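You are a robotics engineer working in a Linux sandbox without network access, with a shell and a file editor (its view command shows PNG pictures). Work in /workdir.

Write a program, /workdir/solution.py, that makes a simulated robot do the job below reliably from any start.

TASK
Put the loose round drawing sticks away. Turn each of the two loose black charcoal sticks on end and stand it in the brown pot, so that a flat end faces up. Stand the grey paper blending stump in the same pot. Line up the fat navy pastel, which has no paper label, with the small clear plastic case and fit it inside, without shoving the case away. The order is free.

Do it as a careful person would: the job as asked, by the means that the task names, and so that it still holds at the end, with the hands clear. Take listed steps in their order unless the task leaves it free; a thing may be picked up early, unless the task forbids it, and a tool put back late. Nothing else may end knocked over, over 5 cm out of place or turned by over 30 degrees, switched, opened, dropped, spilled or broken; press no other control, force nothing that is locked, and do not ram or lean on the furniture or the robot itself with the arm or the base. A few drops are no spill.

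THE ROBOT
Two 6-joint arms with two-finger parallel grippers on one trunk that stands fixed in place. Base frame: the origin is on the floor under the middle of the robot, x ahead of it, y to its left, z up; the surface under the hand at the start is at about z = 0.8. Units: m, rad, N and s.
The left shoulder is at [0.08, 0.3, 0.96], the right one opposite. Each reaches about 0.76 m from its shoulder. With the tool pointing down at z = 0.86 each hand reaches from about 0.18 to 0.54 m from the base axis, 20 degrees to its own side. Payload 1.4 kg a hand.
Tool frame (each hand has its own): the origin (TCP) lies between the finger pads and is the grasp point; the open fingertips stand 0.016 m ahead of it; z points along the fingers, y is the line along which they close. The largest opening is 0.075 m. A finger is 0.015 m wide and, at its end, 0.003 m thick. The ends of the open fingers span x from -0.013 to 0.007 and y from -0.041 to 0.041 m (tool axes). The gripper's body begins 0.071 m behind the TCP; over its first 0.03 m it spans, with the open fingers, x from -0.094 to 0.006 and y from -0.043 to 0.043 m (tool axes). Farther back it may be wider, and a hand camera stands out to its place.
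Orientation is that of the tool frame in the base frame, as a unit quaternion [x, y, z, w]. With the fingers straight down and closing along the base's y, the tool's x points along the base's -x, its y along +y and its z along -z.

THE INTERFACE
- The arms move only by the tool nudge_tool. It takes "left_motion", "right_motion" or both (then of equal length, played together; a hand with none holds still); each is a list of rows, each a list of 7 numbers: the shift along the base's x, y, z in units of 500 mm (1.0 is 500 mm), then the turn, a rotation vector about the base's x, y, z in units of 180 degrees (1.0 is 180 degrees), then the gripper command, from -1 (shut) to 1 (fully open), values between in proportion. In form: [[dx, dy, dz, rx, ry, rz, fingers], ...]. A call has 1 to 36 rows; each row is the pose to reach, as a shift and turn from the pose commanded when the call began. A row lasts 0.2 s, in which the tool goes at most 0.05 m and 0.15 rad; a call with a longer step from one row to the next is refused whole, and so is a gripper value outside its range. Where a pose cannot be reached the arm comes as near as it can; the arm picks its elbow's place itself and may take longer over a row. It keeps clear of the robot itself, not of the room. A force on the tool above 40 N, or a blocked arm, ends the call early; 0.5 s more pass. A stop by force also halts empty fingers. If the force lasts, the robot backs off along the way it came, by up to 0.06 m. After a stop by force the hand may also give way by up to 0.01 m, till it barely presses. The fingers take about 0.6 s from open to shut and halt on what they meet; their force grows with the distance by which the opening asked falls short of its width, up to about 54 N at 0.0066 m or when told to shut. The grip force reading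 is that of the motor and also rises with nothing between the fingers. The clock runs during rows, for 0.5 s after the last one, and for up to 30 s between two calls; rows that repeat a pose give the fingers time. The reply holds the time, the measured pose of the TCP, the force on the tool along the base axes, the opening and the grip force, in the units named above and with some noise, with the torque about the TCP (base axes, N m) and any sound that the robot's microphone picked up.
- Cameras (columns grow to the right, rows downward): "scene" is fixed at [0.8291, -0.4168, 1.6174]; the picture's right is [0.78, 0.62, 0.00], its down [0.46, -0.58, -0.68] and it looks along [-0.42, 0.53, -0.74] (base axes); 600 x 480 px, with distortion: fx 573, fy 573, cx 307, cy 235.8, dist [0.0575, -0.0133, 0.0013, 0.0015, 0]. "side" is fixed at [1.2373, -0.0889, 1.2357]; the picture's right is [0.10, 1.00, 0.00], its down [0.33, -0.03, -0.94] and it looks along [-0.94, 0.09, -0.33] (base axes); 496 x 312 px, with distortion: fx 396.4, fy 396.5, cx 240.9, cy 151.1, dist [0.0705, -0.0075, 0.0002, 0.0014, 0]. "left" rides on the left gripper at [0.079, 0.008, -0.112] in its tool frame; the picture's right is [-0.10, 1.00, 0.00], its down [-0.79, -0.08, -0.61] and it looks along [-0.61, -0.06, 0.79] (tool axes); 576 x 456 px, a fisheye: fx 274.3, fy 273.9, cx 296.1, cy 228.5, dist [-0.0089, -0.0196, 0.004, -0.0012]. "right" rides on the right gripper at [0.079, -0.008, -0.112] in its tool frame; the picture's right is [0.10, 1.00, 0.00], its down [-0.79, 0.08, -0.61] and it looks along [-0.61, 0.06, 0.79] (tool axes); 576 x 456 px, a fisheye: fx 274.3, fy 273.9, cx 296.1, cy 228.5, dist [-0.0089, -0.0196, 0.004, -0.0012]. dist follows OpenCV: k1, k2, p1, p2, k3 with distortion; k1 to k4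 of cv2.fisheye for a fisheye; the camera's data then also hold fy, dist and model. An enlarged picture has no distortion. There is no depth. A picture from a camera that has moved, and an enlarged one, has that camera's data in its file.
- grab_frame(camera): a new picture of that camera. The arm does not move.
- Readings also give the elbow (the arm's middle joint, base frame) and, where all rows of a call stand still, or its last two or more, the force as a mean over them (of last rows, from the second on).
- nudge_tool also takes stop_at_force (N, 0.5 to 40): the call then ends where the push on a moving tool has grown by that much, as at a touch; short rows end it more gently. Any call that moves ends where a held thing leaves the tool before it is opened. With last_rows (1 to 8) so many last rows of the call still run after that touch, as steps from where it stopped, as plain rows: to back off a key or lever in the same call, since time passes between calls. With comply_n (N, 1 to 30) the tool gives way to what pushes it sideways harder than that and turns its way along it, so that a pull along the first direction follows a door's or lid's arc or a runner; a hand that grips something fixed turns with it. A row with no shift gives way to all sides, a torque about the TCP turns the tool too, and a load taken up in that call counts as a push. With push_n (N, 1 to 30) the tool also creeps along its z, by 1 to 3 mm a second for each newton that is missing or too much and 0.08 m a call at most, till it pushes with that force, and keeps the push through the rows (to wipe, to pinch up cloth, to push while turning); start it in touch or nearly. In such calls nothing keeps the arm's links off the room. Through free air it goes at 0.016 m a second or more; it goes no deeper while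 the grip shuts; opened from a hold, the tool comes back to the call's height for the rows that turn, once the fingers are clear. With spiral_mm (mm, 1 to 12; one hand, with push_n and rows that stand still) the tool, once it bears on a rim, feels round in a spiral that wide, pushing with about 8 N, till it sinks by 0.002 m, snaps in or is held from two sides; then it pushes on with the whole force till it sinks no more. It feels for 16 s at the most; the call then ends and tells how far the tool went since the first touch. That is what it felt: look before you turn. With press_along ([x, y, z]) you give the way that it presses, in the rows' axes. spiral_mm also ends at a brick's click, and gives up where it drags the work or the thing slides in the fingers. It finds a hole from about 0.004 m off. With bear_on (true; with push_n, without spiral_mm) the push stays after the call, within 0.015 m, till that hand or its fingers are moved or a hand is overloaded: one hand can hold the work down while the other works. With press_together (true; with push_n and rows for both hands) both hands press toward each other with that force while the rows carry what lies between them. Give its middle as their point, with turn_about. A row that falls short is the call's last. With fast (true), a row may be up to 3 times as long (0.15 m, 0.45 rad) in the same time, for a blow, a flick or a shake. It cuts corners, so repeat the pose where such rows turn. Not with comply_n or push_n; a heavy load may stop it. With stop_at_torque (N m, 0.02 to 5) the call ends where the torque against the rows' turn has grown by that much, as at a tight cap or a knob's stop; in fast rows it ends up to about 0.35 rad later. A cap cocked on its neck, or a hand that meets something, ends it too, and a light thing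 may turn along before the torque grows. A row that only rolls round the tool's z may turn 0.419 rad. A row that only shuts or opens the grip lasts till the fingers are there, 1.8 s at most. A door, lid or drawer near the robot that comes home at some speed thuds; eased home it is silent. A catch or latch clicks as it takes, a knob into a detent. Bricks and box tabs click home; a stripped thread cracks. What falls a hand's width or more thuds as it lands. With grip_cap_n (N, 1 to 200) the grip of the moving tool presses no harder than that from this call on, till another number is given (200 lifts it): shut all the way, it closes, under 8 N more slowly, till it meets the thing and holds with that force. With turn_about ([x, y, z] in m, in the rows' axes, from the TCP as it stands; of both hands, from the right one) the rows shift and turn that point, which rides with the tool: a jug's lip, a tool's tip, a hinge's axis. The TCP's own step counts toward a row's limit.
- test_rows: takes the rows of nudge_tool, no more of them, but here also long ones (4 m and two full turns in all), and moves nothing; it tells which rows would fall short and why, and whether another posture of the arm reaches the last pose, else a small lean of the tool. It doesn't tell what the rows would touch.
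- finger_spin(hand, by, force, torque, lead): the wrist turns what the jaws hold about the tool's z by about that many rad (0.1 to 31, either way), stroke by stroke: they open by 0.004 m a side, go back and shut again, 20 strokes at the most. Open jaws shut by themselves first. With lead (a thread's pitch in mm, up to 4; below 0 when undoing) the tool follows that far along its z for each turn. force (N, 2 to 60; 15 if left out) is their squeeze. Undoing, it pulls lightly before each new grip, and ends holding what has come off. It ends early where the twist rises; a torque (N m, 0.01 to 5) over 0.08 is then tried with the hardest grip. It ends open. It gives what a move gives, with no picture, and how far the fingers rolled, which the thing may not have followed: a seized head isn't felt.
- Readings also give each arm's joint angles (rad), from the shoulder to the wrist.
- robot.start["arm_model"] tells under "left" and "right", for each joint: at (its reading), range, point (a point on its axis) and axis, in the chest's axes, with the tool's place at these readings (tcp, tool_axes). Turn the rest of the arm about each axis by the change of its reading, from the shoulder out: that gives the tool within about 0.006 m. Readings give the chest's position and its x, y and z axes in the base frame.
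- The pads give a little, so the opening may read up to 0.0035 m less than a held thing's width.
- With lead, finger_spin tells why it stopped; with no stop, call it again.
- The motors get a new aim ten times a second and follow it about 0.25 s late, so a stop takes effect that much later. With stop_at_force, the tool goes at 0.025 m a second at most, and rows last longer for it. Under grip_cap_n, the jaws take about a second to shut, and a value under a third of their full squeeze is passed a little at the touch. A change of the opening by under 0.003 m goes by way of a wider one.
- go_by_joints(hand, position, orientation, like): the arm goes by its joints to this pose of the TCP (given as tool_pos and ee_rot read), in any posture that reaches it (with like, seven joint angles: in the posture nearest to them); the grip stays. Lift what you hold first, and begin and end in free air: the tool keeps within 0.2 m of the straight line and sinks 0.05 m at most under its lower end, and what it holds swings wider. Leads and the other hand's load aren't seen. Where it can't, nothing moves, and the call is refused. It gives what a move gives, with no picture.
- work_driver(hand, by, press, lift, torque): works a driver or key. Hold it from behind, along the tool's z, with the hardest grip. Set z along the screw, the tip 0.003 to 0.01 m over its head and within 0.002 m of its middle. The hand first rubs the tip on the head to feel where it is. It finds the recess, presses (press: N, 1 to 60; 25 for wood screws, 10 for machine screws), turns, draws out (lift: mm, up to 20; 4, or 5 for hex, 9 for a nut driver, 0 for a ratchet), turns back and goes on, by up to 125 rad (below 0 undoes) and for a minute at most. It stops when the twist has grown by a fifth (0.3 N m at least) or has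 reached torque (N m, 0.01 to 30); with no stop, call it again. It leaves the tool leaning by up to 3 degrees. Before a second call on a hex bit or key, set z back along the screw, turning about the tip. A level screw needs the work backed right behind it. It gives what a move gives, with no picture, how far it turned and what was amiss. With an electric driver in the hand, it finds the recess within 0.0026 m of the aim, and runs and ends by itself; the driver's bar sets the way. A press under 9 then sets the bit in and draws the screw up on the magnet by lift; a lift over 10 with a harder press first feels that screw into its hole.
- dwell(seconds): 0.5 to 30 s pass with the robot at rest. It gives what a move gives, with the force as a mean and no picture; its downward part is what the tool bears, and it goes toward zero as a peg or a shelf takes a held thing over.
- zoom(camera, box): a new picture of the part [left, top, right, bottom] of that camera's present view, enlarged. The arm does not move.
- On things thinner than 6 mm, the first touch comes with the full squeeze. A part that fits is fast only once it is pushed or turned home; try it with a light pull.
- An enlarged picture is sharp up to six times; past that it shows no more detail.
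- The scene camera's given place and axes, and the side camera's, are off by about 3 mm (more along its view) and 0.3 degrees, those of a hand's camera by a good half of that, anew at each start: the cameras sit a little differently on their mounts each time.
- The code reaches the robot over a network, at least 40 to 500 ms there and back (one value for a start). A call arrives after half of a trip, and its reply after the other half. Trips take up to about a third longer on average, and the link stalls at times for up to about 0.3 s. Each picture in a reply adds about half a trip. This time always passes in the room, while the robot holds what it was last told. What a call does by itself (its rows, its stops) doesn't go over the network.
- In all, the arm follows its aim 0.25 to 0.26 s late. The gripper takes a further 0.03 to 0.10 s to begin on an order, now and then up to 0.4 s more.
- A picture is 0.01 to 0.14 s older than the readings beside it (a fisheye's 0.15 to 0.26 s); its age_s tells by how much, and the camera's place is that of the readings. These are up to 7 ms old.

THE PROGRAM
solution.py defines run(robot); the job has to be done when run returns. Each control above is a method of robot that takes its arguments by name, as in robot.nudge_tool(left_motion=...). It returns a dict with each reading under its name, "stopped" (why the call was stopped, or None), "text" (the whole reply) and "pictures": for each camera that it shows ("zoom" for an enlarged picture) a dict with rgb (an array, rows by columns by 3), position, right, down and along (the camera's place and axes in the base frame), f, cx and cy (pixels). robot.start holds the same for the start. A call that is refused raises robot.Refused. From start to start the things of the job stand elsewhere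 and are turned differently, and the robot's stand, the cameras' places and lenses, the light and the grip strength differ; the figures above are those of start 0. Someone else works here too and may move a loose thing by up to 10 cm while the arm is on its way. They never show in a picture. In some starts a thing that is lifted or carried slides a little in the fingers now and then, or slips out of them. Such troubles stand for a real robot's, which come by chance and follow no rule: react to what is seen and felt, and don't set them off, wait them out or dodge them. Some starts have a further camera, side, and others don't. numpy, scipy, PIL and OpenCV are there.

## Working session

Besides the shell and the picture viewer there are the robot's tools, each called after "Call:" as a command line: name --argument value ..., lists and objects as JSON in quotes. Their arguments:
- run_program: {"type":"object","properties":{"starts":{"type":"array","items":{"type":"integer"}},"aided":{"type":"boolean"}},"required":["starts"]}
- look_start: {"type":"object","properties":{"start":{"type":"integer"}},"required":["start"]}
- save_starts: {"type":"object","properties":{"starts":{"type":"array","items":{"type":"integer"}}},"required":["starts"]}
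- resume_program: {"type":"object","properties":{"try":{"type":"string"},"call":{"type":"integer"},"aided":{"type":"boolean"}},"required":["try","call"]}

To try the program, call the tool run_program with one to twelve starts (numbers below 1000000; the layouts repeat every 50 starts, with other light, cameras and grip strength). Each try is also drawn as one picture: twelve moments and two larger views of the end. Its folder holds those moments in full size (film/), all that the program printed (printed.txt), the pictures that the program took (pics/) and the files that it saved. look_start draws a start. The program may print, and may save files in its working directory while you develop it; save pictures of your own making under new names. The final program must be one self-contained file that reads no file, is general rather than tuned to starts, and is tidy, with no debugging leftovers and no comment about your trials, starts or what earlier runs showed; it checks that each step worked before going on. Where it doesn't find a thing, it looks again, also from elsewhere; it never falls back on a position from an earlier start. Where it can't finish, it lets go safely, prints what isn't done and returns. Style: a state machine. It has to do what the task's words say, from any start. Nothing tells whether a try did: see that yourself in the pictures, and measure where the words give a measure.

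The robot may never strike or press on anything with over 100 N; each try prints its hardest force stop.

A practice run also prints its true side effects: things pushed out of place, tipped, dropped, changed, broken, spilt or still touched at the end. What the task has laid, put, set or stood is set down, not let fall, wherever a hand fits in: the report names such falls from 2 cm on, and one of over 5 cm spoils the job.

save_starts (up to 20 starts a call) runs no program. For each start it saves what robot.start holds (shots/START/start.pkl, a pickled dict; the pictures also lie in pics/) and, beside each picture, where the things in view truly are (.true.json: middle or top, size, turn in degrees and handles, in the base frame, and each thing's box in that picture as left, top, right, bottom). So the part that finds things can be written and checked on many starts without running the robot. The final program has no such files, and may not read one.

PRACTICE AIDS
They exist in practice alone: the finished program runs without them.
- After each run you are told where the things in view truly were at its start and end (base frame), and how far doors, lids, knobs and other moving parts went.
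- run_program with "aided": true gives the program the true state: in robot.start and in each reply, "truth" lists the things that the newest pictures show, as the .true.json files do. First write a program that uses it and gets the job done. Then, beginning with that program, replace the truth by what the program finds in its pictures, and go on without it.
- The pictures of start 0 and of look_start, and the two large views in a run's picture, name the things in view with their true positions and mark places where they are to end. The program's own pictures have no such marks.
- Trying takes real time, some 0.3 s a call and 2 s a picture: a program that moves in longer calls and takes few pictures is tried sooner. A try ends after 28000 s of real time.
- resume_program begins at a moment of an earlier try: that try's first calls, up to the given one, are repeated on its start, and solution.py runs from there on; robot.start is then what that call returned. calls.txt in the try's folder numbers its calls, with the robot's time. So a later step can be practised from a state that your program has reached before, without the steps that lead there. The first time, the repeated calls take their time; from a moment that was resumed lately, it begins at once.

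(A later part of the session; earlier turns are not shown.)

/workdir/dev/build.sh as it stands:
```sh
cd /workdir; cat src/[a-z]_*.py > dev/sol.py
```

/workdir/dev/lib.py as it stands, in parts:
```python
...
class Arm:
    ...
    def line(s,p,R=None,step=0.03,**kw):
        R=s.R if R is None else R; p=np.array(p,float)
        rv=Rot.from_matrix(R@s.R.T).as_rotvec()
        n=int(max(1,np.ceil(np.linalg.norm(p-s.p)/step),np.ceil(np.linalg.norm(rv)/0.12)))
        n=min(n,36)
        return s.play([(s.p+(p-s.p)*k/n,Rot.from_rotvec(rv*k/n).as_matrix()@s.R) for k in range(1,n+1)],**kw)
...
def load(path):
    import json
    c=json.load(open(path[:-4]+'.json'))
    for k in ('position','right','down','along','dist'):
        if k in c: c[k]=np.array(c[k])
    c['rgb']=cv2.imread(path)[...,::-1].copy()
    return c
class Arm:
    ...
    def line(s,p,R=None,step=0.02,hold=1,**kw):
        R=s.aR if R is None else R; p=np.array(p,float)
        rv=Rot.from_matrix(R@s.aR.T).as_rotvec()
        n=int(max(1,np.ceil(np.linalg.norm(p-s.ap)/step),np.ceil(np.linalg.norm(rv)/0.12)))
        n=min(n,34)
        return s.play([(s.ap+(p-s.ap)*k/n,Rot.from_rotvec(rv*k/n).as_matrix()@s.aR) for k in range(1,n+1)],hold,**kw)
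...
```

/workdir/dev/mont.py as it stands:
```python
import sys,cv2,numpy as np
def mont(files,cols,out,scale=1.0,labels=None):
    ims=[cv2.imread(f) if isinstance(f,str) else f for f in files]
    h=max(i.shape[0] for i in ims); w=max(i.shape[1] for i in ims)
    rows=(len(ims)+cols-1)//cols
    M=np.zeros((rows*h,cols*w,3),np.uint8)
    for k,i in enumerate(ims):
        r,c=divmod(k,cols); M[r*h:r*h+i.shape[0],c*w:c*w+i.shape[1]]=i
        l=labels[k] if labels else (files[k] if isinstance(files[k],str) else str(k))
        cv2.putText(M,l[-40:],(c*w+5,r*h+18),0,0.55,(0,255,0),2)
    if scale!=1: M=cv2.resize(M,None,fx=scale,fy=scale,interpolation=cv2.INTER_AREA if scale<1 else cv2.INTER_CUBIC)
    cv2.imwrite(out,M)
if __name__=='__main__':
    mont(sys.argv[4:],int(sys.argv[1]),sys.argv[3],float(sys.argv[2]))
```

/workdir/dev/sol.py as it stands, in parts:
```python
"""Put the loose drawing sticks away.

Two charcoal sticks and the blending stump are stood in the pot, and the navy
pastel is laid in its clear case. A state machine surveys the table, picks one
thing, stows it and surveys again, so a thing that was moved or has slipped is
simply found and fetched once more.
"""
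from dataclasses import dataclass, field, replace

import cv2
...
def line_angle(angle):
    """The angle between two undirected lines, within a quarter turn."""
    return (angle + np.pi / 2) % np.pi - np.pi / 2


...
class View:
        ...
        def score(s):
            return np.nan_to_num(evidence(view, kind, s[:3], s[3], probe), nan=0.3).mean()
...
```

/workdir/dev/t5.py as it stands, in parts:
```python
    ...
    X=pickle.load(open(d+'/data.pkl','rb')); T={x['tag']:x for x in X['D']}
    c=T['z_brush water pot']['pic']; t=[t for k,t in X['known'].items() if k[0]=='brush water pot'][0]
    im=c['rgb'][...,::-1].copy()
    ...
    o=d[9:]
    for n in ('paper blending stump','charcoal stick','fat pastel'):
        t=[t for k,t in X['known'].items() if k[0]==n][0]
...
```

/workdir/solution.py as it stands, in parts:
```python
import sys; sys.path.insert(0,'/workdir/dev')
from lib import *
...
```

```bash
cd /workdir && cat > src/a_head.py <<'E'
"""Put the loose drawing sticks away.

Two charcoal sticks and the blending stump are stood in the pot, and the navy
pastel is laid in its clear case. A state machine surveys the table, picks one
thing, stows it and surveys again, so a thing that was moved or has slipped is
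simply found and fetched once more.

Poses are 4 x 4 matrices in the base frame; many functions take stacks of them.
"""
from dataclasses import dataclass
from enum import Enum, auto
from itertools import product

import cv2
import numpy as np
from scipy.spatial.transform import Rotation

UP = np.array([0.0, 0.0, 1.0])
DEGREE = np.pi / 180
TABLE = 0.8
FLOOR = 0.004  # thickness of the bottom of both the pot and the case


# -------------------------------------------------------------------- geometry

def heading(yaw):
    return np.stack([np.cos(yaw), np.sin(yaw), np.zeros_like(yaw)], -1)


def shift(vector):
    vector = np.asarray(vector, float)
    pose = np.tile(np.eye(4), vector.shape[:-1] + (1, 1))
    pose[..., :3, 3] = vector
    return pose


def turn(vector, about=(0, 0, 0)):
    """The motion that turns by a rotation vector about a point."""
    vector = np.array(vector, float)
    pose = shift(np.zeros_like(vector))
    pose[..., :3, :3] = Rotation.from_rotvec(vector.reshape(-1, 3)).as_matrix().reshape(
        vector.shape + (3,))
    return shift(about) @ pose @ shift(np.negative(about))


def turn_between(start, end):
    return Rotation.from_matrix(end[:3, :3] @ start[:3, :3].T).as_rotvec()


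def origin(pose):
    return pose[..., :3, 3]


def carry(pose, points):
    """Points that are given in a pose's own frame, in the frame outside."""
    return np.asarray(points) @ np.swapaxes(pose[..., :3, :3], -1, -2) + pose[..., None, :3, 3]


def pinned(pose, point, place):
    """The pose, shifted so that a point of its own frame comes to a place."""
    return shift(place - carry(pose, [point])[..., 0, :]) @ pose


def tool_axes(yaw, lean=0.0, roll=0.0):
    """Fingers down and the tool's x toward yaw; rolled about that line, then leaned toward it."""
    x, y = np.eye(3)[:2]
    return (turn(np.multiply.outer(yaw, UP)) @ turn(np.multiply.outer(np.pi + roll, x))
            @ turn(np.multiply.outer(lean, y)))


def line_angle(angle):
    """The angle between two undirected lines, within a quarter turn."""
    return (angle + np.pi / 2) % np.pi - np.pi / 2


E
cat > src/b_vision.py <<'E'
# ------------------------------------------------------------------ the things

def rod(profile):
    """Surface points of a body round the x axis, from (x, radius) pairs."""
    around = np.linspace(0, 2 * np.pi, 24, endpoint=False)
    return np.array([[x, r * np.cos(a), r * np.sin(a)] for x, r in profile for a in around])


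def vase(profile):
    """Surface points of a body round the z axis, from (z, radius) pairs."""
    return rod(profile)[:, ::-1]


def box(length, width, height, corner):
    """Surface points of a box with rounded upright edges."""
    return np.array([[sx * (length / 2 - corner + corner * np.cos(a)),
                      sy * (width / 2 - corner + corner * np.sin(a)), sz * height / 2]
                     for sx, sy, sz in product((-1, 1), repeat=3)
                     for a in np.linspace(0, np.pi / 2, 4)])


@dataclass(frozen=True, eq=False)
class Part:
    """A convex piece of a thing. Its cue weighs (lightness, blueness) so that the piece
    exceeds its surroundings by one or more; steps beyond its limits belong to other things."""
    points: np.ndarray
    cue: tuple
    limits: tuple
    probes: int

    def step(self, inner, outer, dim):
        """How much a change of colour looks like this part's edge (-1 to 1); NaN if hidden."""
        change = inner - outer
        value = np.tanh(change @ np.float32(self.cue))
        value[(np.abs(change) > self.limits).any(-1)] = 0
        value[outer[..., 0] < dim] = 0.15
        return value


@dataclass(frozen=True, eq=False)
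class Kind:
    """A sort of thing, with the ranges by which its colour differs from the table's."""
    name: str
    length: float
    width: float
    height: float
    parts: tuple
    lightness: tuple
    blueness: tuple
    least_score: float

    def suits(self, contrast):
        light, blue = np.moveaxis(contrast, -1, 0)
        return ((self.lightness[0] < light) & (light < self.lightness[1])
                & (self.blueness[0] < blue) & (blue < self.blueness[1]))


CHARCOAL = Kind("charcoal stick", 0.124, 0.010, 0.010,
                (Part(rod([(-0.062, 0.005), (0.062, 0.005)]), (-1.8, 0), (9, 0.8), 64),),
                (-9, -0.6), (-0.5, 0.8), 0.5)
STUMP = Kind("blending stump", 0.145, 0.014, 0.014,
             (Part(rod([(-0.059, 0.0045), (-0.051, 0.007), (0.051, 0.007), (0.059, 0.0045)]),
                   (-1.5, 10), (1.1, 0.45), 40),
              Part(rod([(-0.0725, 0.001), (-0.059, 0.0045)]), (-2.5, 0), (9, 0.45), 12),
              Part(rod([(0.0725, 0.001), (0.059, 0.0045)]), (-2.5, 0), (9, 0.45), 12)),
             (-1.05, 0.7), (-0.15, 0.45), 0.4)
PASTEL = Kind("navy pastel", 0.051, 0.023, 0.023,
              (Part(rod([(-0.0252, 0.011), (0.0252, 0.011)]), (0, 2.2), (9, 9), 48),),
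              (-2.6, 0), (0.45, 9), 0.4)
CASE = Kind("clear case", 0.112, 0.032, 0.027,
            (Part(box(0.112, 0.032, 0.027, 0.003), (-1, 20), (0.45, 0.3), 96),),
            (-0.4, 0.35), (-0.04, 0.3), 0.4)
POT = Kind("pot", 0.075, 0.075, 0.085,
           (Part(vase([(-0.0425, 0.028), (-0.0275, 0.0325), (0.0025, 0.0375), (0.0425, 0.037)]),
                 (-1, -6), (9, 9), 64),
            Part(vase([(0.0425, 0.033)]), (-2, 0), (9, 9), 32)),
           (-3, 0.9), (-9, 0.3), 0.4)


@dataclass(eq=False)
class Thing:
    """A thing as seen. Its pose lies at its middle, with x along its length."""
    kind: Kind
    pose: np.ndarray
    score: float = 0.0

    @classmethod
    def on_table(cls, kind, place, yaw):
        return cls(kind, shift([*place[:2], TABLE + kind.height / 2]) @ turn(yaw * UP))

    @property
    def middle(self):
        return origin(self.pose)

    @property
    def yaw(self):
        return np.arctan2(self.pose[1, 0], self.pose[0, 0])

    @property
    def surface(self):
        return carry(self.pose, np.concatenate([part.points for part in self.kind.parts]))

    def distance_to(self, points):
        """Level distance from points to the thing's footprint, taken as a capsule."""
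        offset = (np.asarray(points) - self.middle)[..., :2]
        axis = heading(self.yaw)[:2]
        half = (self.kind.length - self.kind.width) / 2
        along = np.clip(offset @ axis, -half, half)
        return np.linalg.norm(offset - along[..., None] * axis, axis=-1) - self.kind.width / 2

    def coincides(self, other):
        parallel = self.kind is POT or abs(line_angle(self.yaw - other.yaw)) < 0.25
        return parallel and self.distance_to(other.middle) < 0.003


# ---------------------------------------------------------------------- seeing

class View:
    """One picture, with its camera's geometry and its colours as lightness and blueness."""

    def __init__(self, picture):
        self.picture = picture
        self.eye = np.asarray(picture["position"], float)
        self.axes = np.array([picture["right"], picture["down"], picture["along"]], float)
        logs = np.log(cv2.GaussianBlur(picture["rgb"].astype(np.float32), (0, 0), 0.7) + 8)
        self.colours = np.dstack([logs.mean(2), logs[..., 2] - logs[..., :2].mean(2)])
        self.dim = np.percentile(self.colours[..., 0], 90) - 1.3
        if picture.get("model") == "fisheye":
            rows, columns = np.indices(logs.shape[:2])
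            radius = np.hypot(columns - picture["cx"], rows - picture["cy"])
            self.colours[radius > 1.02 * picture["f"]] = np.nan

    def pixels(self, points):
        picture = self.picture
        x, y, z = np.moveaxis((np.asarray(points) - self.eye) @ self.axes.T, -1, 0)
        k = picture.get("dist")
        if picture.get("model") == "fisheye":
            r = np.maximum(np.hypot(x, y), 1e-9)
            t = np.minimum(np.arctan2(r, z), 1.6)
            gain = t * (1 + k[0] * t**2 + k[1] * t**4 + k[2] * t**6 + k[3] * t**8) / r
            x, y = x * gain, y * gain
        else:
            z = np.maximum(z, 1e-3)
            x, y = np.clip(x / z, -1.5, 1.5), np.clip(y / z, -1.5, 1.5)
            if k is not None:
                r2 = x * x + y * y
                gain = 1 + k[0] * r2 + k[1] * r2**2 + k[4] * r2**3
                x, y = (x * gain + 2 * k[2] * x * y + k[3] * (r2 + 2 * x * x),
                        y * gain + k[2] * (r2 + 2 * y * y) + 2 * k[3] * x * y)
        return np.stack([picture["cx"] + picture["f"] * x,
                         picture["cy"] + picture.get("fy", picture["f"]) * y], -1)

    def sample(self, points):
        """Colours at a two-dimensional array of points; NaN where they aren't shown."""
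        return cv2.remap(self.colours, self.pixels(points).astype(np.float32), None,
                         cv2.INTER_LINEAR, borderValue=(np.nan,) * 4)

    def hide(self, points, margin=5):
        """Blank out the convex body with these corner points."""
        hull = cv2.convexHull(np.int32(np.round(self.pixels(points))))
        mask = cv2.fillConvexPoly(np.zeros(self.colours.shape[:2], np.uint8), hull, 1)
        self.colours[cv2.dilate(mask, np.ones((2 * margin + 1,) * 2, np.uint8)) > 0] = np.nan

    def grain(self, point):
        """The size of a pixel at that point."""
        return np.linalg.norm(point - self.eye) / self.picture["f"]

    def sight_axes(self, point):
        """Two directions across the line of sight to a point, and that line."""
        ray = (point - self.eye) / np.linalg.norm(point - self.eye)
        across = self.axes[0] - ray * (self.axes[0] @ ray)
        across /= np.linalg.norm(across)
        return np.array([across, np.cross(ray, across), ray])


def outlines(view, kind, pose, plane=None):
    """The silhouette of each part as (part, points, outward normals), cast onto a plane
    through the thing's middle. Corners get more than their share, so that ends count."""
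    plane = view.sight_axes(origin(pose)) if plane is None else plane
    depth = (origin(pose) - view.eye) @ plane[2]
    found = []
    for part in kind.parts:
        rays = (carry(pose, part.points) - view.eye) @ plane.T
        flat = rays[:, :2] * depth / rays[:, 2:]
        hull = flat[cv2.convexHull(np.float32(flat * 1000), returnPoints=False)[:, 0]]
        edges = np.roll(hull, -1, 0) - hull
        lengths = np.linalg.norm(edges, axis=1) + 1e-9
        normals = np.column_stack([edges[:, 1], -edges[:, 0]]) / lengths[:, None]
        shares = lengths * np.abs((hull - hull.mean(0)) @ normals.T).max(0)**0.55 + 1e-12
        ends = np.cumsum(shares)
        marks = (np.arange(part.probes) + 0.5) / part.probes * ends[-1]
        edge = np.searchsorted(ends, marks)
        spots = hull[edge] + edges[edge] * (1 - (ends[edge] - marks) / shares[edge])[:, None]
        found.append((part, view.eye + depth * plane[2] + spots @ plane[:2],
                      normals[edge] @ plane[:2]))
    return found


def evidence(view, silhouettes, width):
    """For each part and each point of its silhouette, how clearly the colour steps there."""
    offsets = width * np.array([-1, -2, 1, 2])[:, None, None]
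    steps = []
    for part, spots, normals in silhouettes:
        colours = view.sample(spots + offsets * normals)
        steps.append(part.step(colours[:2], colours[2:], view.dim).mean(0))
    return steps


def agreement(view, kind, pose, width):
    steps = evidence(view, outlines(view, kind, pose), width)
    return np.nan_to_num(np.concatenate(steps), nan=0.3).mean()


def interior(kind, spots, normals):
    return spots - normals * kind.width * np.array([0.2, 0.35])[:, None, None]


def sureness(view, kind, pose):
    """How well the picture bears a thing out: by its edge all round, and by its colour."""
    silhouettes = outlines(view, kind, pose)
    _, spots, normals = silhouettes[0]
    inside = view.sample(interior(kind, spots, normals))
    around = view.sample(spots + normals * np.array([0.004, 0.008])[:, None, None])
    inside, around = inside[np.isfinite(inside[..., 0])], around[around[..., 0] > view.dim]
    if min(len(inside), len(around)) < 0.5 * len(spots):
        return 0.0
    width = max(0.001, kind.width / 30, 0.7 * view.grain(origin(pose)))
    steps = evidence(view, silhouettes, width)
    facing = normals @ np.cross(pose[:3, 0], view.sight_axes(origin(pose))[2])
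    sides = [steps[0][facing > 0.3], steps[0][facing < -0.3], np.concatenate(steps[-2:])]
    weakest = min(np.nan_to_num(side, nan=0.4).mean() if len(side) else 1 for side in sides)
    edge = np.ma.masked_invalid(np.concatenate(steps)).mean() or 0.0
    return float(min(edge, weakest + 0.2) * kind.suits(inside - np.median(around, 0)).mean())


def climb(score, start, stride):
    """Pattern search for the highest score, with strides that halve twice."""
    best, top = start, score(start)
    for size in (stride, stride / 2, stride / 4):
        for _ in range(12):
            before = top
            for step in np.concatenate([np.eye(len(start)), -np.eye(len(start))]) * size:
                value = score(best + step)
                if value > top:
                    best, top = best + step, value
            if top == before:
                break
    return best


def fit(view, guess, shifts, turns=(), pivot=None):
    """Slide a thing's silhouette onto the picture, shifting it along the given
    directions and turning it about the given axes."""
    kind = guess.kind
    pivot = guess.middle if pivot is None else pivot
    shifts = np.reshape(shifts, (-1, 3))
    turns = np.reshape(turns, (-1, 3)) * 2 / kind.length

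    def posed(amounts):
        return (shift(amounts[:len(shifts)] @ shifts)
                @ turn(amounts[len(shifts):] @ turns, pivot) @ guess.pose)

    fine = max(0.0007, kind.width / 60, 0.8 * view.grain(guess.middle))
    amounts = np.zeros(len(shifts) + len(turns))
    for width, stride in ((max(fine, 0.0015), 0.003), (fine, 0.001)):
        amounts = climb(lambda a: agreement(view, kind, posed(a), width) - 20 * a @ a,
                        amounts, stride)
    return Thing(kind, posed(amounts), sureness(view, kind, posed(amounts)))


def fit_lying(view, guess, ranged=False):
    """Fit a thing on the table. If ranged, its apparent size also tells how far off it is."""
    shifts = [guess.pose[:3, 0], guess.pose[:3, 1]]
    if ranged:
        shifts.append(2 * view.sight_axes(guess.middle)[2])
    return fit(view, guess, shifts, [] if guess.kind is POT else [UP])


def level_grid(centre, reach, cell, level):
    xs, ys = (np.arange(-r, r, cell) + c for c, r in zip(centre, reach))
    x, y = np.meshgrid(xs, ys, indexing="ij")
    return np.dstack([x, y, np.full_like(x, level)])


def contrast_map(colours, radius):
    """By how much each cell of a grid differs from the prevailing colour round it."""
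    usual = np.ma.median(np.ma.masked_invalid(colours.reshape(-1, 2)), 0).filled(0)
    levels = np.uint8(np.clip(np.nan_to_num(colours - usual) * 60 + 128, 0, 255))
    medians = [cv2.medianBlur(layer, 2 * radius + 1) for layer in cv2.split(levels)]
    return colours - usual - (np.dstack(medians) - 128.0) / 60


def rough_places(view, kind, centre, reach, count):
    """The best matches of a kind's silhouette over all places and headings in a window."""
    cell, pad, directions = 0.002, 60, 16
    grid = level_grid(centre, np.add(reach, pad * cell), cell, TABLE + kind.height / 2)
    colours = view.sample(grid)
    slack = np.ones((5, 5) if kind.height > 0.025 else (3, 3), np.uint8)
    edges = {}
    for k in range(directions):
        dx, dy, _ = 1.4 * heading(2 * np.pi * k / directions)
        inner, outer = (cv2.warpAffine(colours, np.float32([[1, 0, s * dy], [0, 1, s * dx]]),
                                       colours.shape[1::-1]) for s in (1, -1))
        for part in kind.parts:
            step = np.nan_to_num(part.step(inner, outer, view.dim), nan=0.15)
            edges[part, k] = (step + cv2.dilate(step, slack)) / 2
    unlike = np.float32(~kind.suits(contrast_map(colours, 30)) & np.isfinite(colours[..., 0]))
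    places = grid[pad:-pad, pad:-pad]
    rows, columns = places.shape[:2]

    def shifted(layer, spot):
        i, j = (pad + min(max(round((s - c) / cell), -pad), pad)
                for s, c in zip(spot[:2].tolist(), centre))
        return layer[i:i + rows, j:j + columns]

    best, best_yaw = np.full((rows, columns), -np.inf), np.zeros((rows, columns))
    for yaw in [0.0] if kind is POT else np.arange(0, np.pi, 0.008 / kind.length):
        total = np.zeros((rows, columns), np.float32)
        silhouettes = outlines(view, kind, Thing.on_table(kind, centre, yaw).pose, np.eye(3))
        for part, spots, normals in silhouettes:
            facing = np.round(np.arctan2(normals[:, 1], normals[:, 0]) / (2 * np.pi) * directions)
            for spot, k in zip(spots, facing.astype(int) % directions):
                total += shifted(edges[part, k], spot)
        for spot in interior(kind, *silhouettes[0][1:])[1]:
            total -= shifted(unlike, spot)
        best_yaw[total > best] = yaw
        best = np.maximum(best, total)
    guesses = []
    while len(guesses) < count and best.max() > -np.inf:
        i, j = np.unravel_index(np.argmax(best), best.shape)
        guesses.append(Thing.on_table(kind, places[i, j], best_yaw[i, j]))
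        best[guesses[-1].distance_to(places) < 0.004] = -np.inf
    return guesses


def surest(things, least_score):
    """The things that score high enough, the surest first and each only once."""
    kept = []
    for thing in sorted(things, key=lambda t: -t.score):
        if thing.score >= least_score and not any(t.coincides(thing) for t in kept):
            kept.append(thing)
    return kept


def find(view, kind, centre, reach, count=8, ranged=False, leniency=0.0):
    """Things of one kind whose middles lie within reach of centre, the surest first."""
    fits = [fit_lying(view, guess, ranged)
            for guess in rough_places(view, kind, centre[:2], reach, count)]
    return surest(fits, kind.least_score - leniency)


def table_edge(view):
    """The x of the table's near edge, where most of a line along y turns darker."""
    grid = level_grid((0.3, 0), (0.17, 0.4), 0.002, TABLE)
    light = view.sample(grid)[..., 0]
    change = light[4:] - light[:-4]
    shares = (change > 0.12).sum(1) / np.maximum(np.isfinite(change).sum(1), 50)
    return grid[np.flatnonzero(shares > 0.5).max(initial=0), 0, 0]


E
cat > dev/v1.py <<'E'
import sys,time; sys.path.insert(0,'/workdir/dev')
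from sol import *
import sol,pickle,glob,json
NAMES={CHARCOAL:'charcoal stick',STUMP:'paper blending stump',PASTEL:'fat pastel',CASE:'clear case',POT:'brush water pot'}
def truth(s):
    d={}
    for f in glob.glob(f'/workdir/shots/{s%50}/pics/*.true.json'):
        for t in json.load(open(f))['things']: d[(t['name'],tuple(t.get('centre',t.get('top'))))]=t
    return {k:[(np.array(key[1]),np.radians(t['yaw'])) for key,t in d.items() if key[0]==n] for k,n in NAMES.items()}
def report(v,T,kinds=NAMES):
    e=table_edge(v); o='%.2f '%e
    for k in kinds:
        c,r=((0.72,0.03),(0.22,0.3)) if k is POT else (((e+0.76)/2,0.0),((0.76-e)/2,0.42))
        fits=find(v,k,c,r,leniency=1)
        o+='|'+k.name[:2]+' '
        used=set()
        for p,y in T[k]:
            m=[i for i,t in enumerate(fits) if np.linalg.norm((t.middle-p)[:2])<0.03]
            if m:
                t=fits[m[0]]; used|=set(m); o+='%2.0f '%(100*t.score)
            else: o+='-- '
        f=[t for i,t in enumerate(fits) if i not in used]
        o+='f%2.0f'%(100*f[0].score if f else 0)
    return o
def draw(v,things,im=None,scale=1):
    im=v.picture['rgb'][...,::-1].copy() if im is None else im
    im[np.isnan(v.colours[...,0])]//=2
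    for t in things:
        col={CASE:(0,0,255),STUMP:(255,0,0),CHARCOAL:(0,255,255),PASTEL:(0,255,0),POT:(255,0,255)}[t.kind]
        for cue,sp,n in outlines(v,t.kind,t.pose):
            for p in v.pixels(sp): cv2.circle(im,np.int32(np.round(p)),0 if t.kind is not POT else 1,col,-1)
        u=v.pixels(t.middle); cv2.putText(im,'%.2f'%t.score,(int(u[0])+18,int(u[1])-18),0,0.5,col,1)
    return im
if __name__=='__main__':
  for s in map(int,sys.argv[1:]):
    v=View([d for d in pickle.load(open(f'runs/008_start{s}/data.pkl','rb'))['D'] if d['tag']=='scene'][0]['pic']); t0=time.time()
    print('%2d'%s,report(v,truth(s)),'%.1f'%(time.time()-t0))
E
sh dev/build.sh; (python3 dev/v1.py 1 2 3 5 6 7 > dev/o1.txt &  python3 dev/v1.py 8 9 12 18 20 22 > dev/o2.txt; wait); cat dev/o1.txt dev/o2.txt
cat > dev/v4.py <<'E'
from v1 import *
from mont import mont
K={'clear pastel case':CASE,'brush water pot':POT,'paper blending stump':STUMP,'fat pastel':PASTEL,'charcoal stick':CHARCOAL}
def plates(gap):
    prof=[(0.006,0.016),(-0.0055,0.016),(-0.018,0),(-0.037,-0.02),(-0.066,-0.04),(-0.092,-0.052),(-0.092,-0.07),(0.006,-0.07)]
    return [np.array([[x,s*(gap/2+t),z] for x,z in prof for t in (0,0.004+0.15*(0.016-z))]) for s in (-1,1)]
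ims=[];L=[]
for s in (1,2,3,5,6,7,8,9,12,18,20,22):
    D=pickle.load(open(f'runs/008_start{s}/data.pkl','rb'))['D']; T=truth(s); o='%2d '%s
    for d in D:
        tag=d['tag']
        if tag[:2]!='z_' and tag[:3] not in('hi_','lo_'): continue
        k=K[tag.split('_')[1]]; v=View(d['pic'])
        if d['hand']:
            P=np.eye(4); P[:3,:3]=d['R']; P[:3,3]=d['p']
            for pl in plates(d['gap']): v.hide(carry(P,pl))
            p,y=min(T[k],key=lambda a:np.linalg.norm(a[0]-d['p']))
            f=find(v,k,p,(0.05,0.05),3,True,1)
        else:
            p,y=T[k][0]; f=find(v,k,p,(0.02,0.02),2,False,1)
        t=f[0]; e=(t.middle-Thing.on_table(k,p,y).middle)*1000
        o+=('|%s%s %2.0f'%(tag[0],k.name[:2],100*t.score))+(' %.0f,%.0f,%.0f,%.0f'%(*e,np.degrees(line_angle(t.yaw-y))) if d['hand'] else '')
        if tag[:3]=='lo_' and s in (1,2,3): ims.append(draw(v,f[:1])); L.append('%d'%s)
    print(o)
mont(ims,4,'dev/m1.png',0.85,L)
E
python3 dev/v4.py
```

```text
 1 0.35 |ch 87 81 f47|bl 61 f38|na 58 f13|cl 69 f28|po 56 f33 2.7
 2 0.30 |ch 90 90 f35|bl 55 f43|na 82 f 0|cl 62 f42|po 83 f33 2.8
 3 0.25 |ch 81 76 f38|bl 54 f32|na 70 f14|cl 66 f46|po 55 f31 2.8
 5 0.19 |ch 86 87 f44|bl 56 f36|na 79 f51|cl 65 f33|po 47 f58 3.1
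 6 0.30 |ch 86 83 f39|bl 57 f27|na 78 f 0|cl 76 f43|po 64 f35 2.9
 7 0.30 |ch 91 85 f38|bl 66 f36|na 80 f11|cl 72 f35|po 52 f28 2.9
 8 0.30 |ch 81 86 f48|bl 50 f33|na 71 f 0|cl 46 f31|po 72 f35 3.0
 9 0.25 |ch 89 82 f42|bl 51 f35|na 77 f 0|cl 57 f31|po 87 f36 3.0
12 0.30 |ch 89 79 f41|bl 47 f40|na 74 f 0|cl 61 f25|po 89 f28 2.8
18 0.30 |ch 90 88 f49|bl 38 f32|na 69 f 0|cl 65 f31|po 88 f40 2.9
20 0.29 |ch 92 93 f55|bl 48 f32|na 82 f 0|cl 65 f27|po 69 f29 2.9
22 0.24 |ch 84 83 f67|bl 51 f34|na 71 f 0|cl 55 f44|po 90 f36 3.2
 1 |zcl 84|zpo 65|zbl 29|zna 61|hna 91 1,-10,-13,-1|lna 93 3,-8,-9,-1|hcl 78 -4,-2,-8,-1|lcl 82 -2,-2,-9,-1|hbl 69 0,-0,7,2|lbl 73 1,0,3,2|hch 89 4,-8,1,3|lch 87 2,-7,0,3
 2 |zcl 81|zpo 85|zbl 58|zna 93|hna 92 -2,20,-15,2|lna 95 -3,16,-11,2|hcl 81 8,11,0,-1|lcl 83 6,9,0,-1|hbl 42 9,-12,-3,-1|lbl 42 7,-11,0,-0|hch 93 5,-5,6,-1|lch 94 5,-6,-1,-1
 3 |zcl 86|zpo 72|zbl 25|zna 91|hna 93 2,5,-10,1|lna 95 1,4,-7,1|hcl 80 0,-0,1,1|lcl 85 -1,-1,0,1|hbl 68 -4,3,3,-2|lbl 70 -3,2,1,-2|hch 96 1,-1,-8,-2|lch 97 5,-4,8,-2
 5 |zcl 91|zpo 48|zbl 59|zna 96|hna 93 0,8,-10,-3|lna 95 -1,7,-7,-3|hcl 87 -0,8,2,-3|lcl 89 0,7,1,-4|hbl 70 -4,11,14,1|lbl 73 -2,10,14,2|hch 95 -6,-2,-14,0|lch 95 -3,-3,-8,1
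 6 |zcl 91|zpo 58|zbl 62|zna 90|hna 92 -3,-3,-14,3|lna 93 -1,-2,-11,3|hcl 83 -5,-1,-3,1|lcl 87 -2,0,-3,1|hbl 66 1,11,2,2|lbl 69 3,8,1,2|hch 90 -2,6,-16,2|lch 93 1,5,-16,2
 7 |zcl 85|zpo 68|zbl 52|zna 92|hna 92 -3,2,-9,-1|lna 92 -1,1,-4,-1|hcl 74 -5,-1,-2,-3|lcl 71 -3,-1,-2,-3|hbl 76 -2,10,13,1|lbl 79 -2,8,11,1|hch 89 -4,-4,-11,1|lch 97 -4,0,-5,2
 8 |zcl 62|zpo 85|zbl 53|zna 84|hna 92 5,16,-6,2|lna 95 2,14,-2,1|hcl 79 6,10,3,-0|lcl 82 4,9,2,-0|hbl 61 1,1,3,1|lbl 66 -1,0,2,0|hch 95 9,-13,2,0|lch 96 -5,-7,-9,1
 9 |zcl 86|zpo 88|zbl 28|zna 93|hna 92 -3,-3,-11,4|lna 94 -0,-3,-9,4|hcl 85 -5,15,2,-1|lcl 89 -2,13,1,-1|hbl 60 -11,-4,18,1|lbl 51 -4,-2,9,1|hch 95 -28,30,-15,-0|lch 88 -22,32,-5,-0
12 |zcl 78|zpo 90|zbl 23|zna 89|hna 92 4,4,-15,2|lna 94 2,4,-10,1|hcl 77 3,9,1,1|lcl 82 3,8,2,1|hbl 77 7,-4,13,-4|lbl 81 5,-6,11,-4|hch 94 3,-0,-4,-2|lch 96 1,-2,-4,-2
18 |zcl 88|zpo 88|zbl 29|zna 92|hna 92 -1,-5,-13,1|lna 94 0,-3,-11,0|hcl 84 -2,-2,-4,-1|lcl 89 -1,-1,-3,-1|hbl 41 -0,-6,-1,-1|lbl 46 2,-7,-10,-3|hch 90 1,-2,-5,-1|lch 93 -2,-2,-8,-1
20 |zcl 88|zpo 74|zbl 26|zna 94|hna 94 19,36,-3,-2|lna 96 12,29,-5,-3|hcl 76 -1,-5,4,3|lcl 78 -1,-4,4,2|hbl 41 1,-0,-2,4|lbl 43 1,-1,-5,4|hch 94 2,2,-2,2|lch 96 2,2,-0,2
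22 |zcl 83|zpo 90|zbl 39|zna 63|hna 91 5,-3,-13,-1|lna 93 3,-1,-9,-1|hcl 79 -2,5,0,-1|lcl 83 0,5,0,-0|hbl 65 1,2,7,-2|lbl 66 2,2,6,-2|hch 93 -2,-0,-4,-1|lch 95 -1,1,-3,-1
```

View /workdir/dev/m1.png

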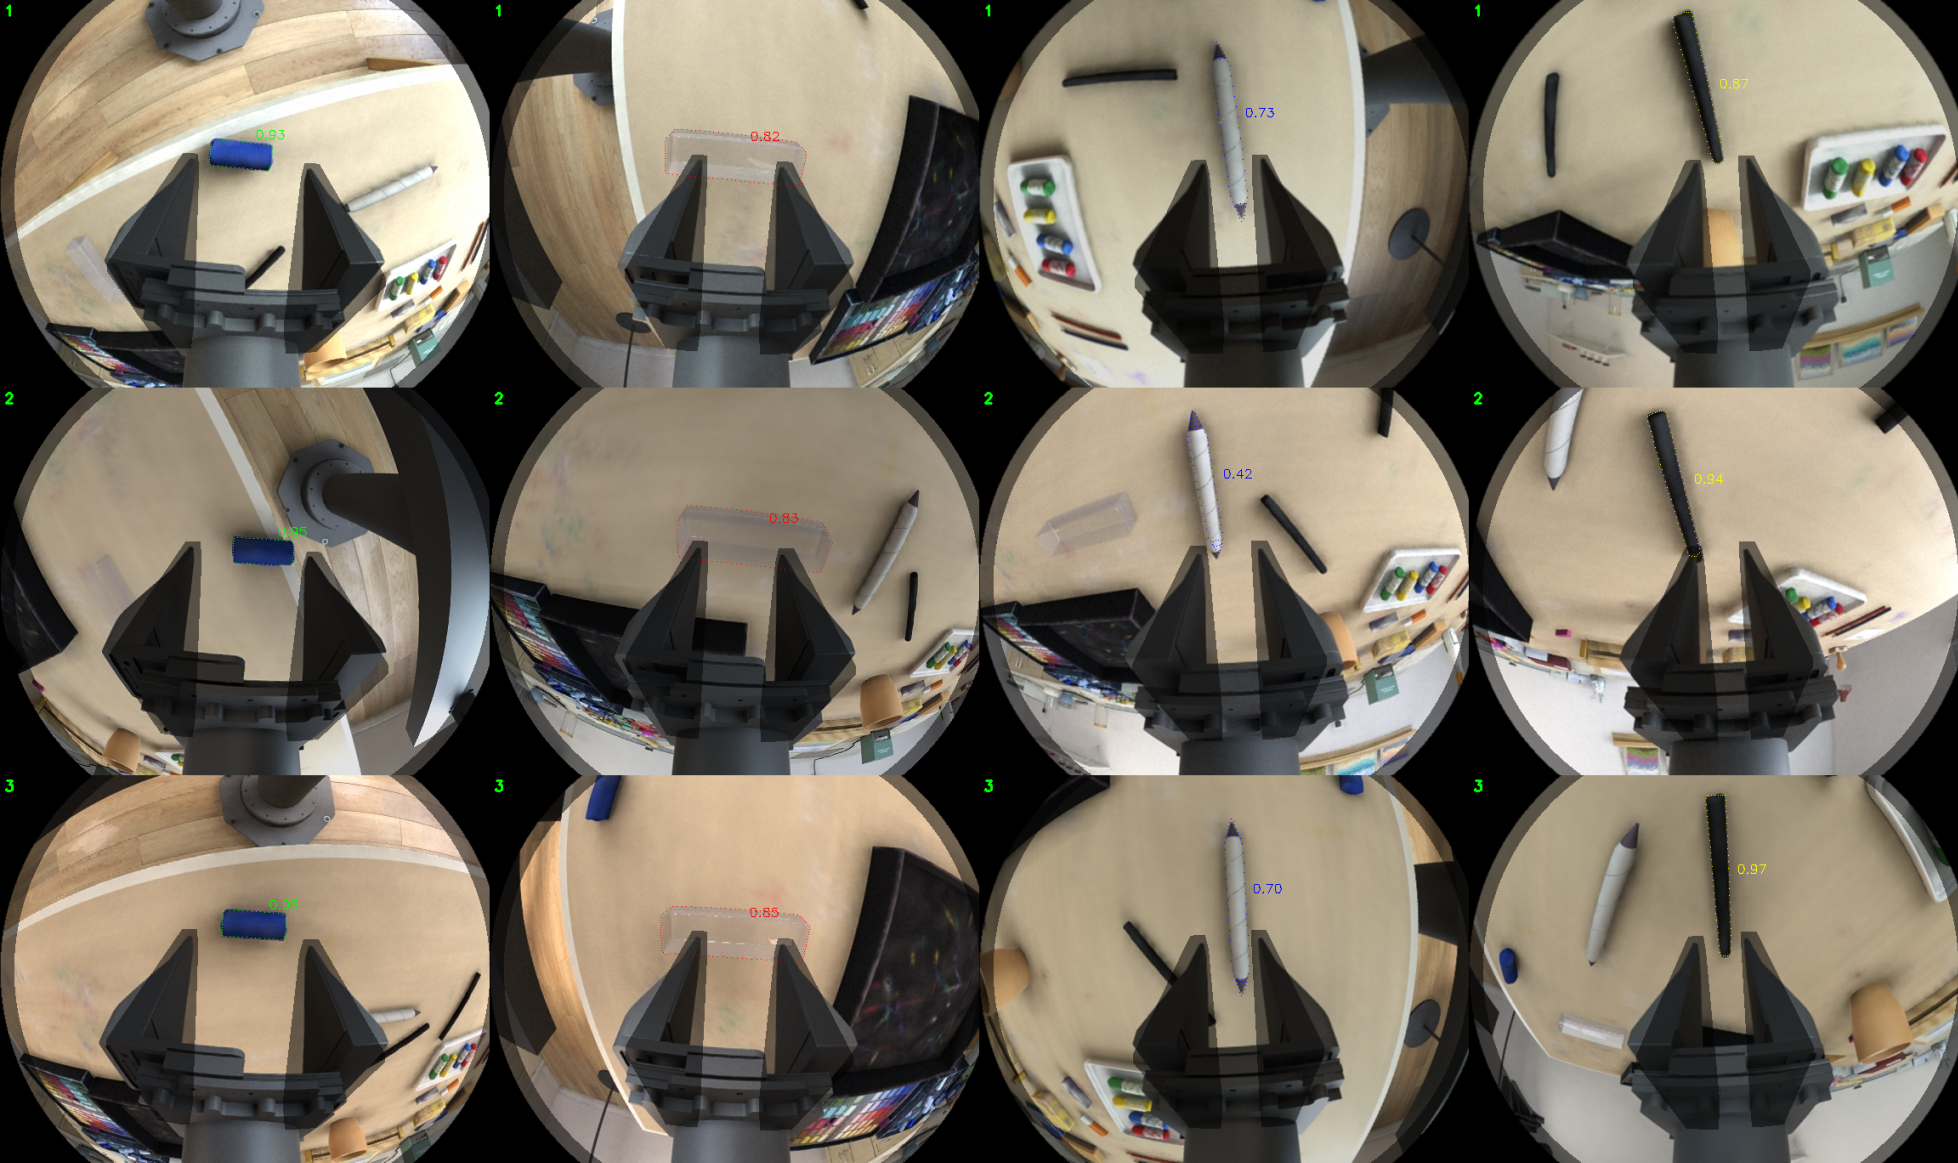

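```bash
cd /workdir && cat > dev/v5.py <<'E'
from v1 import *
from mont import mont
K={'paper blending stump':STUMP,'fat pastel':PASTEL}
ims=[];L=[]
for s in (1,2,3,7,9,20):
    D=pickle.load(open(f'runs/008_start{s}/data.pkl','rb'))['D']; T=truth(s); row=[]
    for d in D:
        tag=d['tag']
        if tag[:2]!='z_' or tag[2:] not in K: continue
        k=K[tag[2:]]; v=View(d['pic']); p,y=T[k][0]; t=find(v,k,p,(0.02,0.02),2,False,1)[0]
        ray=v.sight_axes(t.middle)[2]; ax=t.pose[:3,0]; n=np.cross(ray,ax); n/=np.linalg.norm(n)
        h=0.08 if k is STUMP else 0.035
        a,b=np.meshgrid(np.arange(-h,h,0.000125),np.arange(-0.016,0.016,0.000125))
        P=t.middle+a[...,None]*ax+b[...,None]*n
        im=cv2.remap(d['pic']['rgb'][...,::-1].copy(),v.pixels(P).astype(np.float32),None,cv2.INTER_CUBIC)
        for x in np.arange(-0.08,0.08,0.005):
            u=int(round((x+h)/0.000125)); cv2.line(im,(u,0),(u,20 if round(x*1000)%10==0 else 10),(0,0,0),1)
        for _,sp,_ in outlines(v,k,t.pose,np.array([ax,n,np.cross(ax,n)])):
            for q in sp-t.middle: cv2.circle(im,(int((q@ax+h)/0.000125),int((q@n+0.016)/0.000125)),2,(0,0,255),-1)
        row.append(im)
    ims.append(np.hstack(row)); L.append(str(s))
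mont(ims,1,'dev/m1.png',1,L)
E
python3 dev/v5.py
```

```text
(no output)
```

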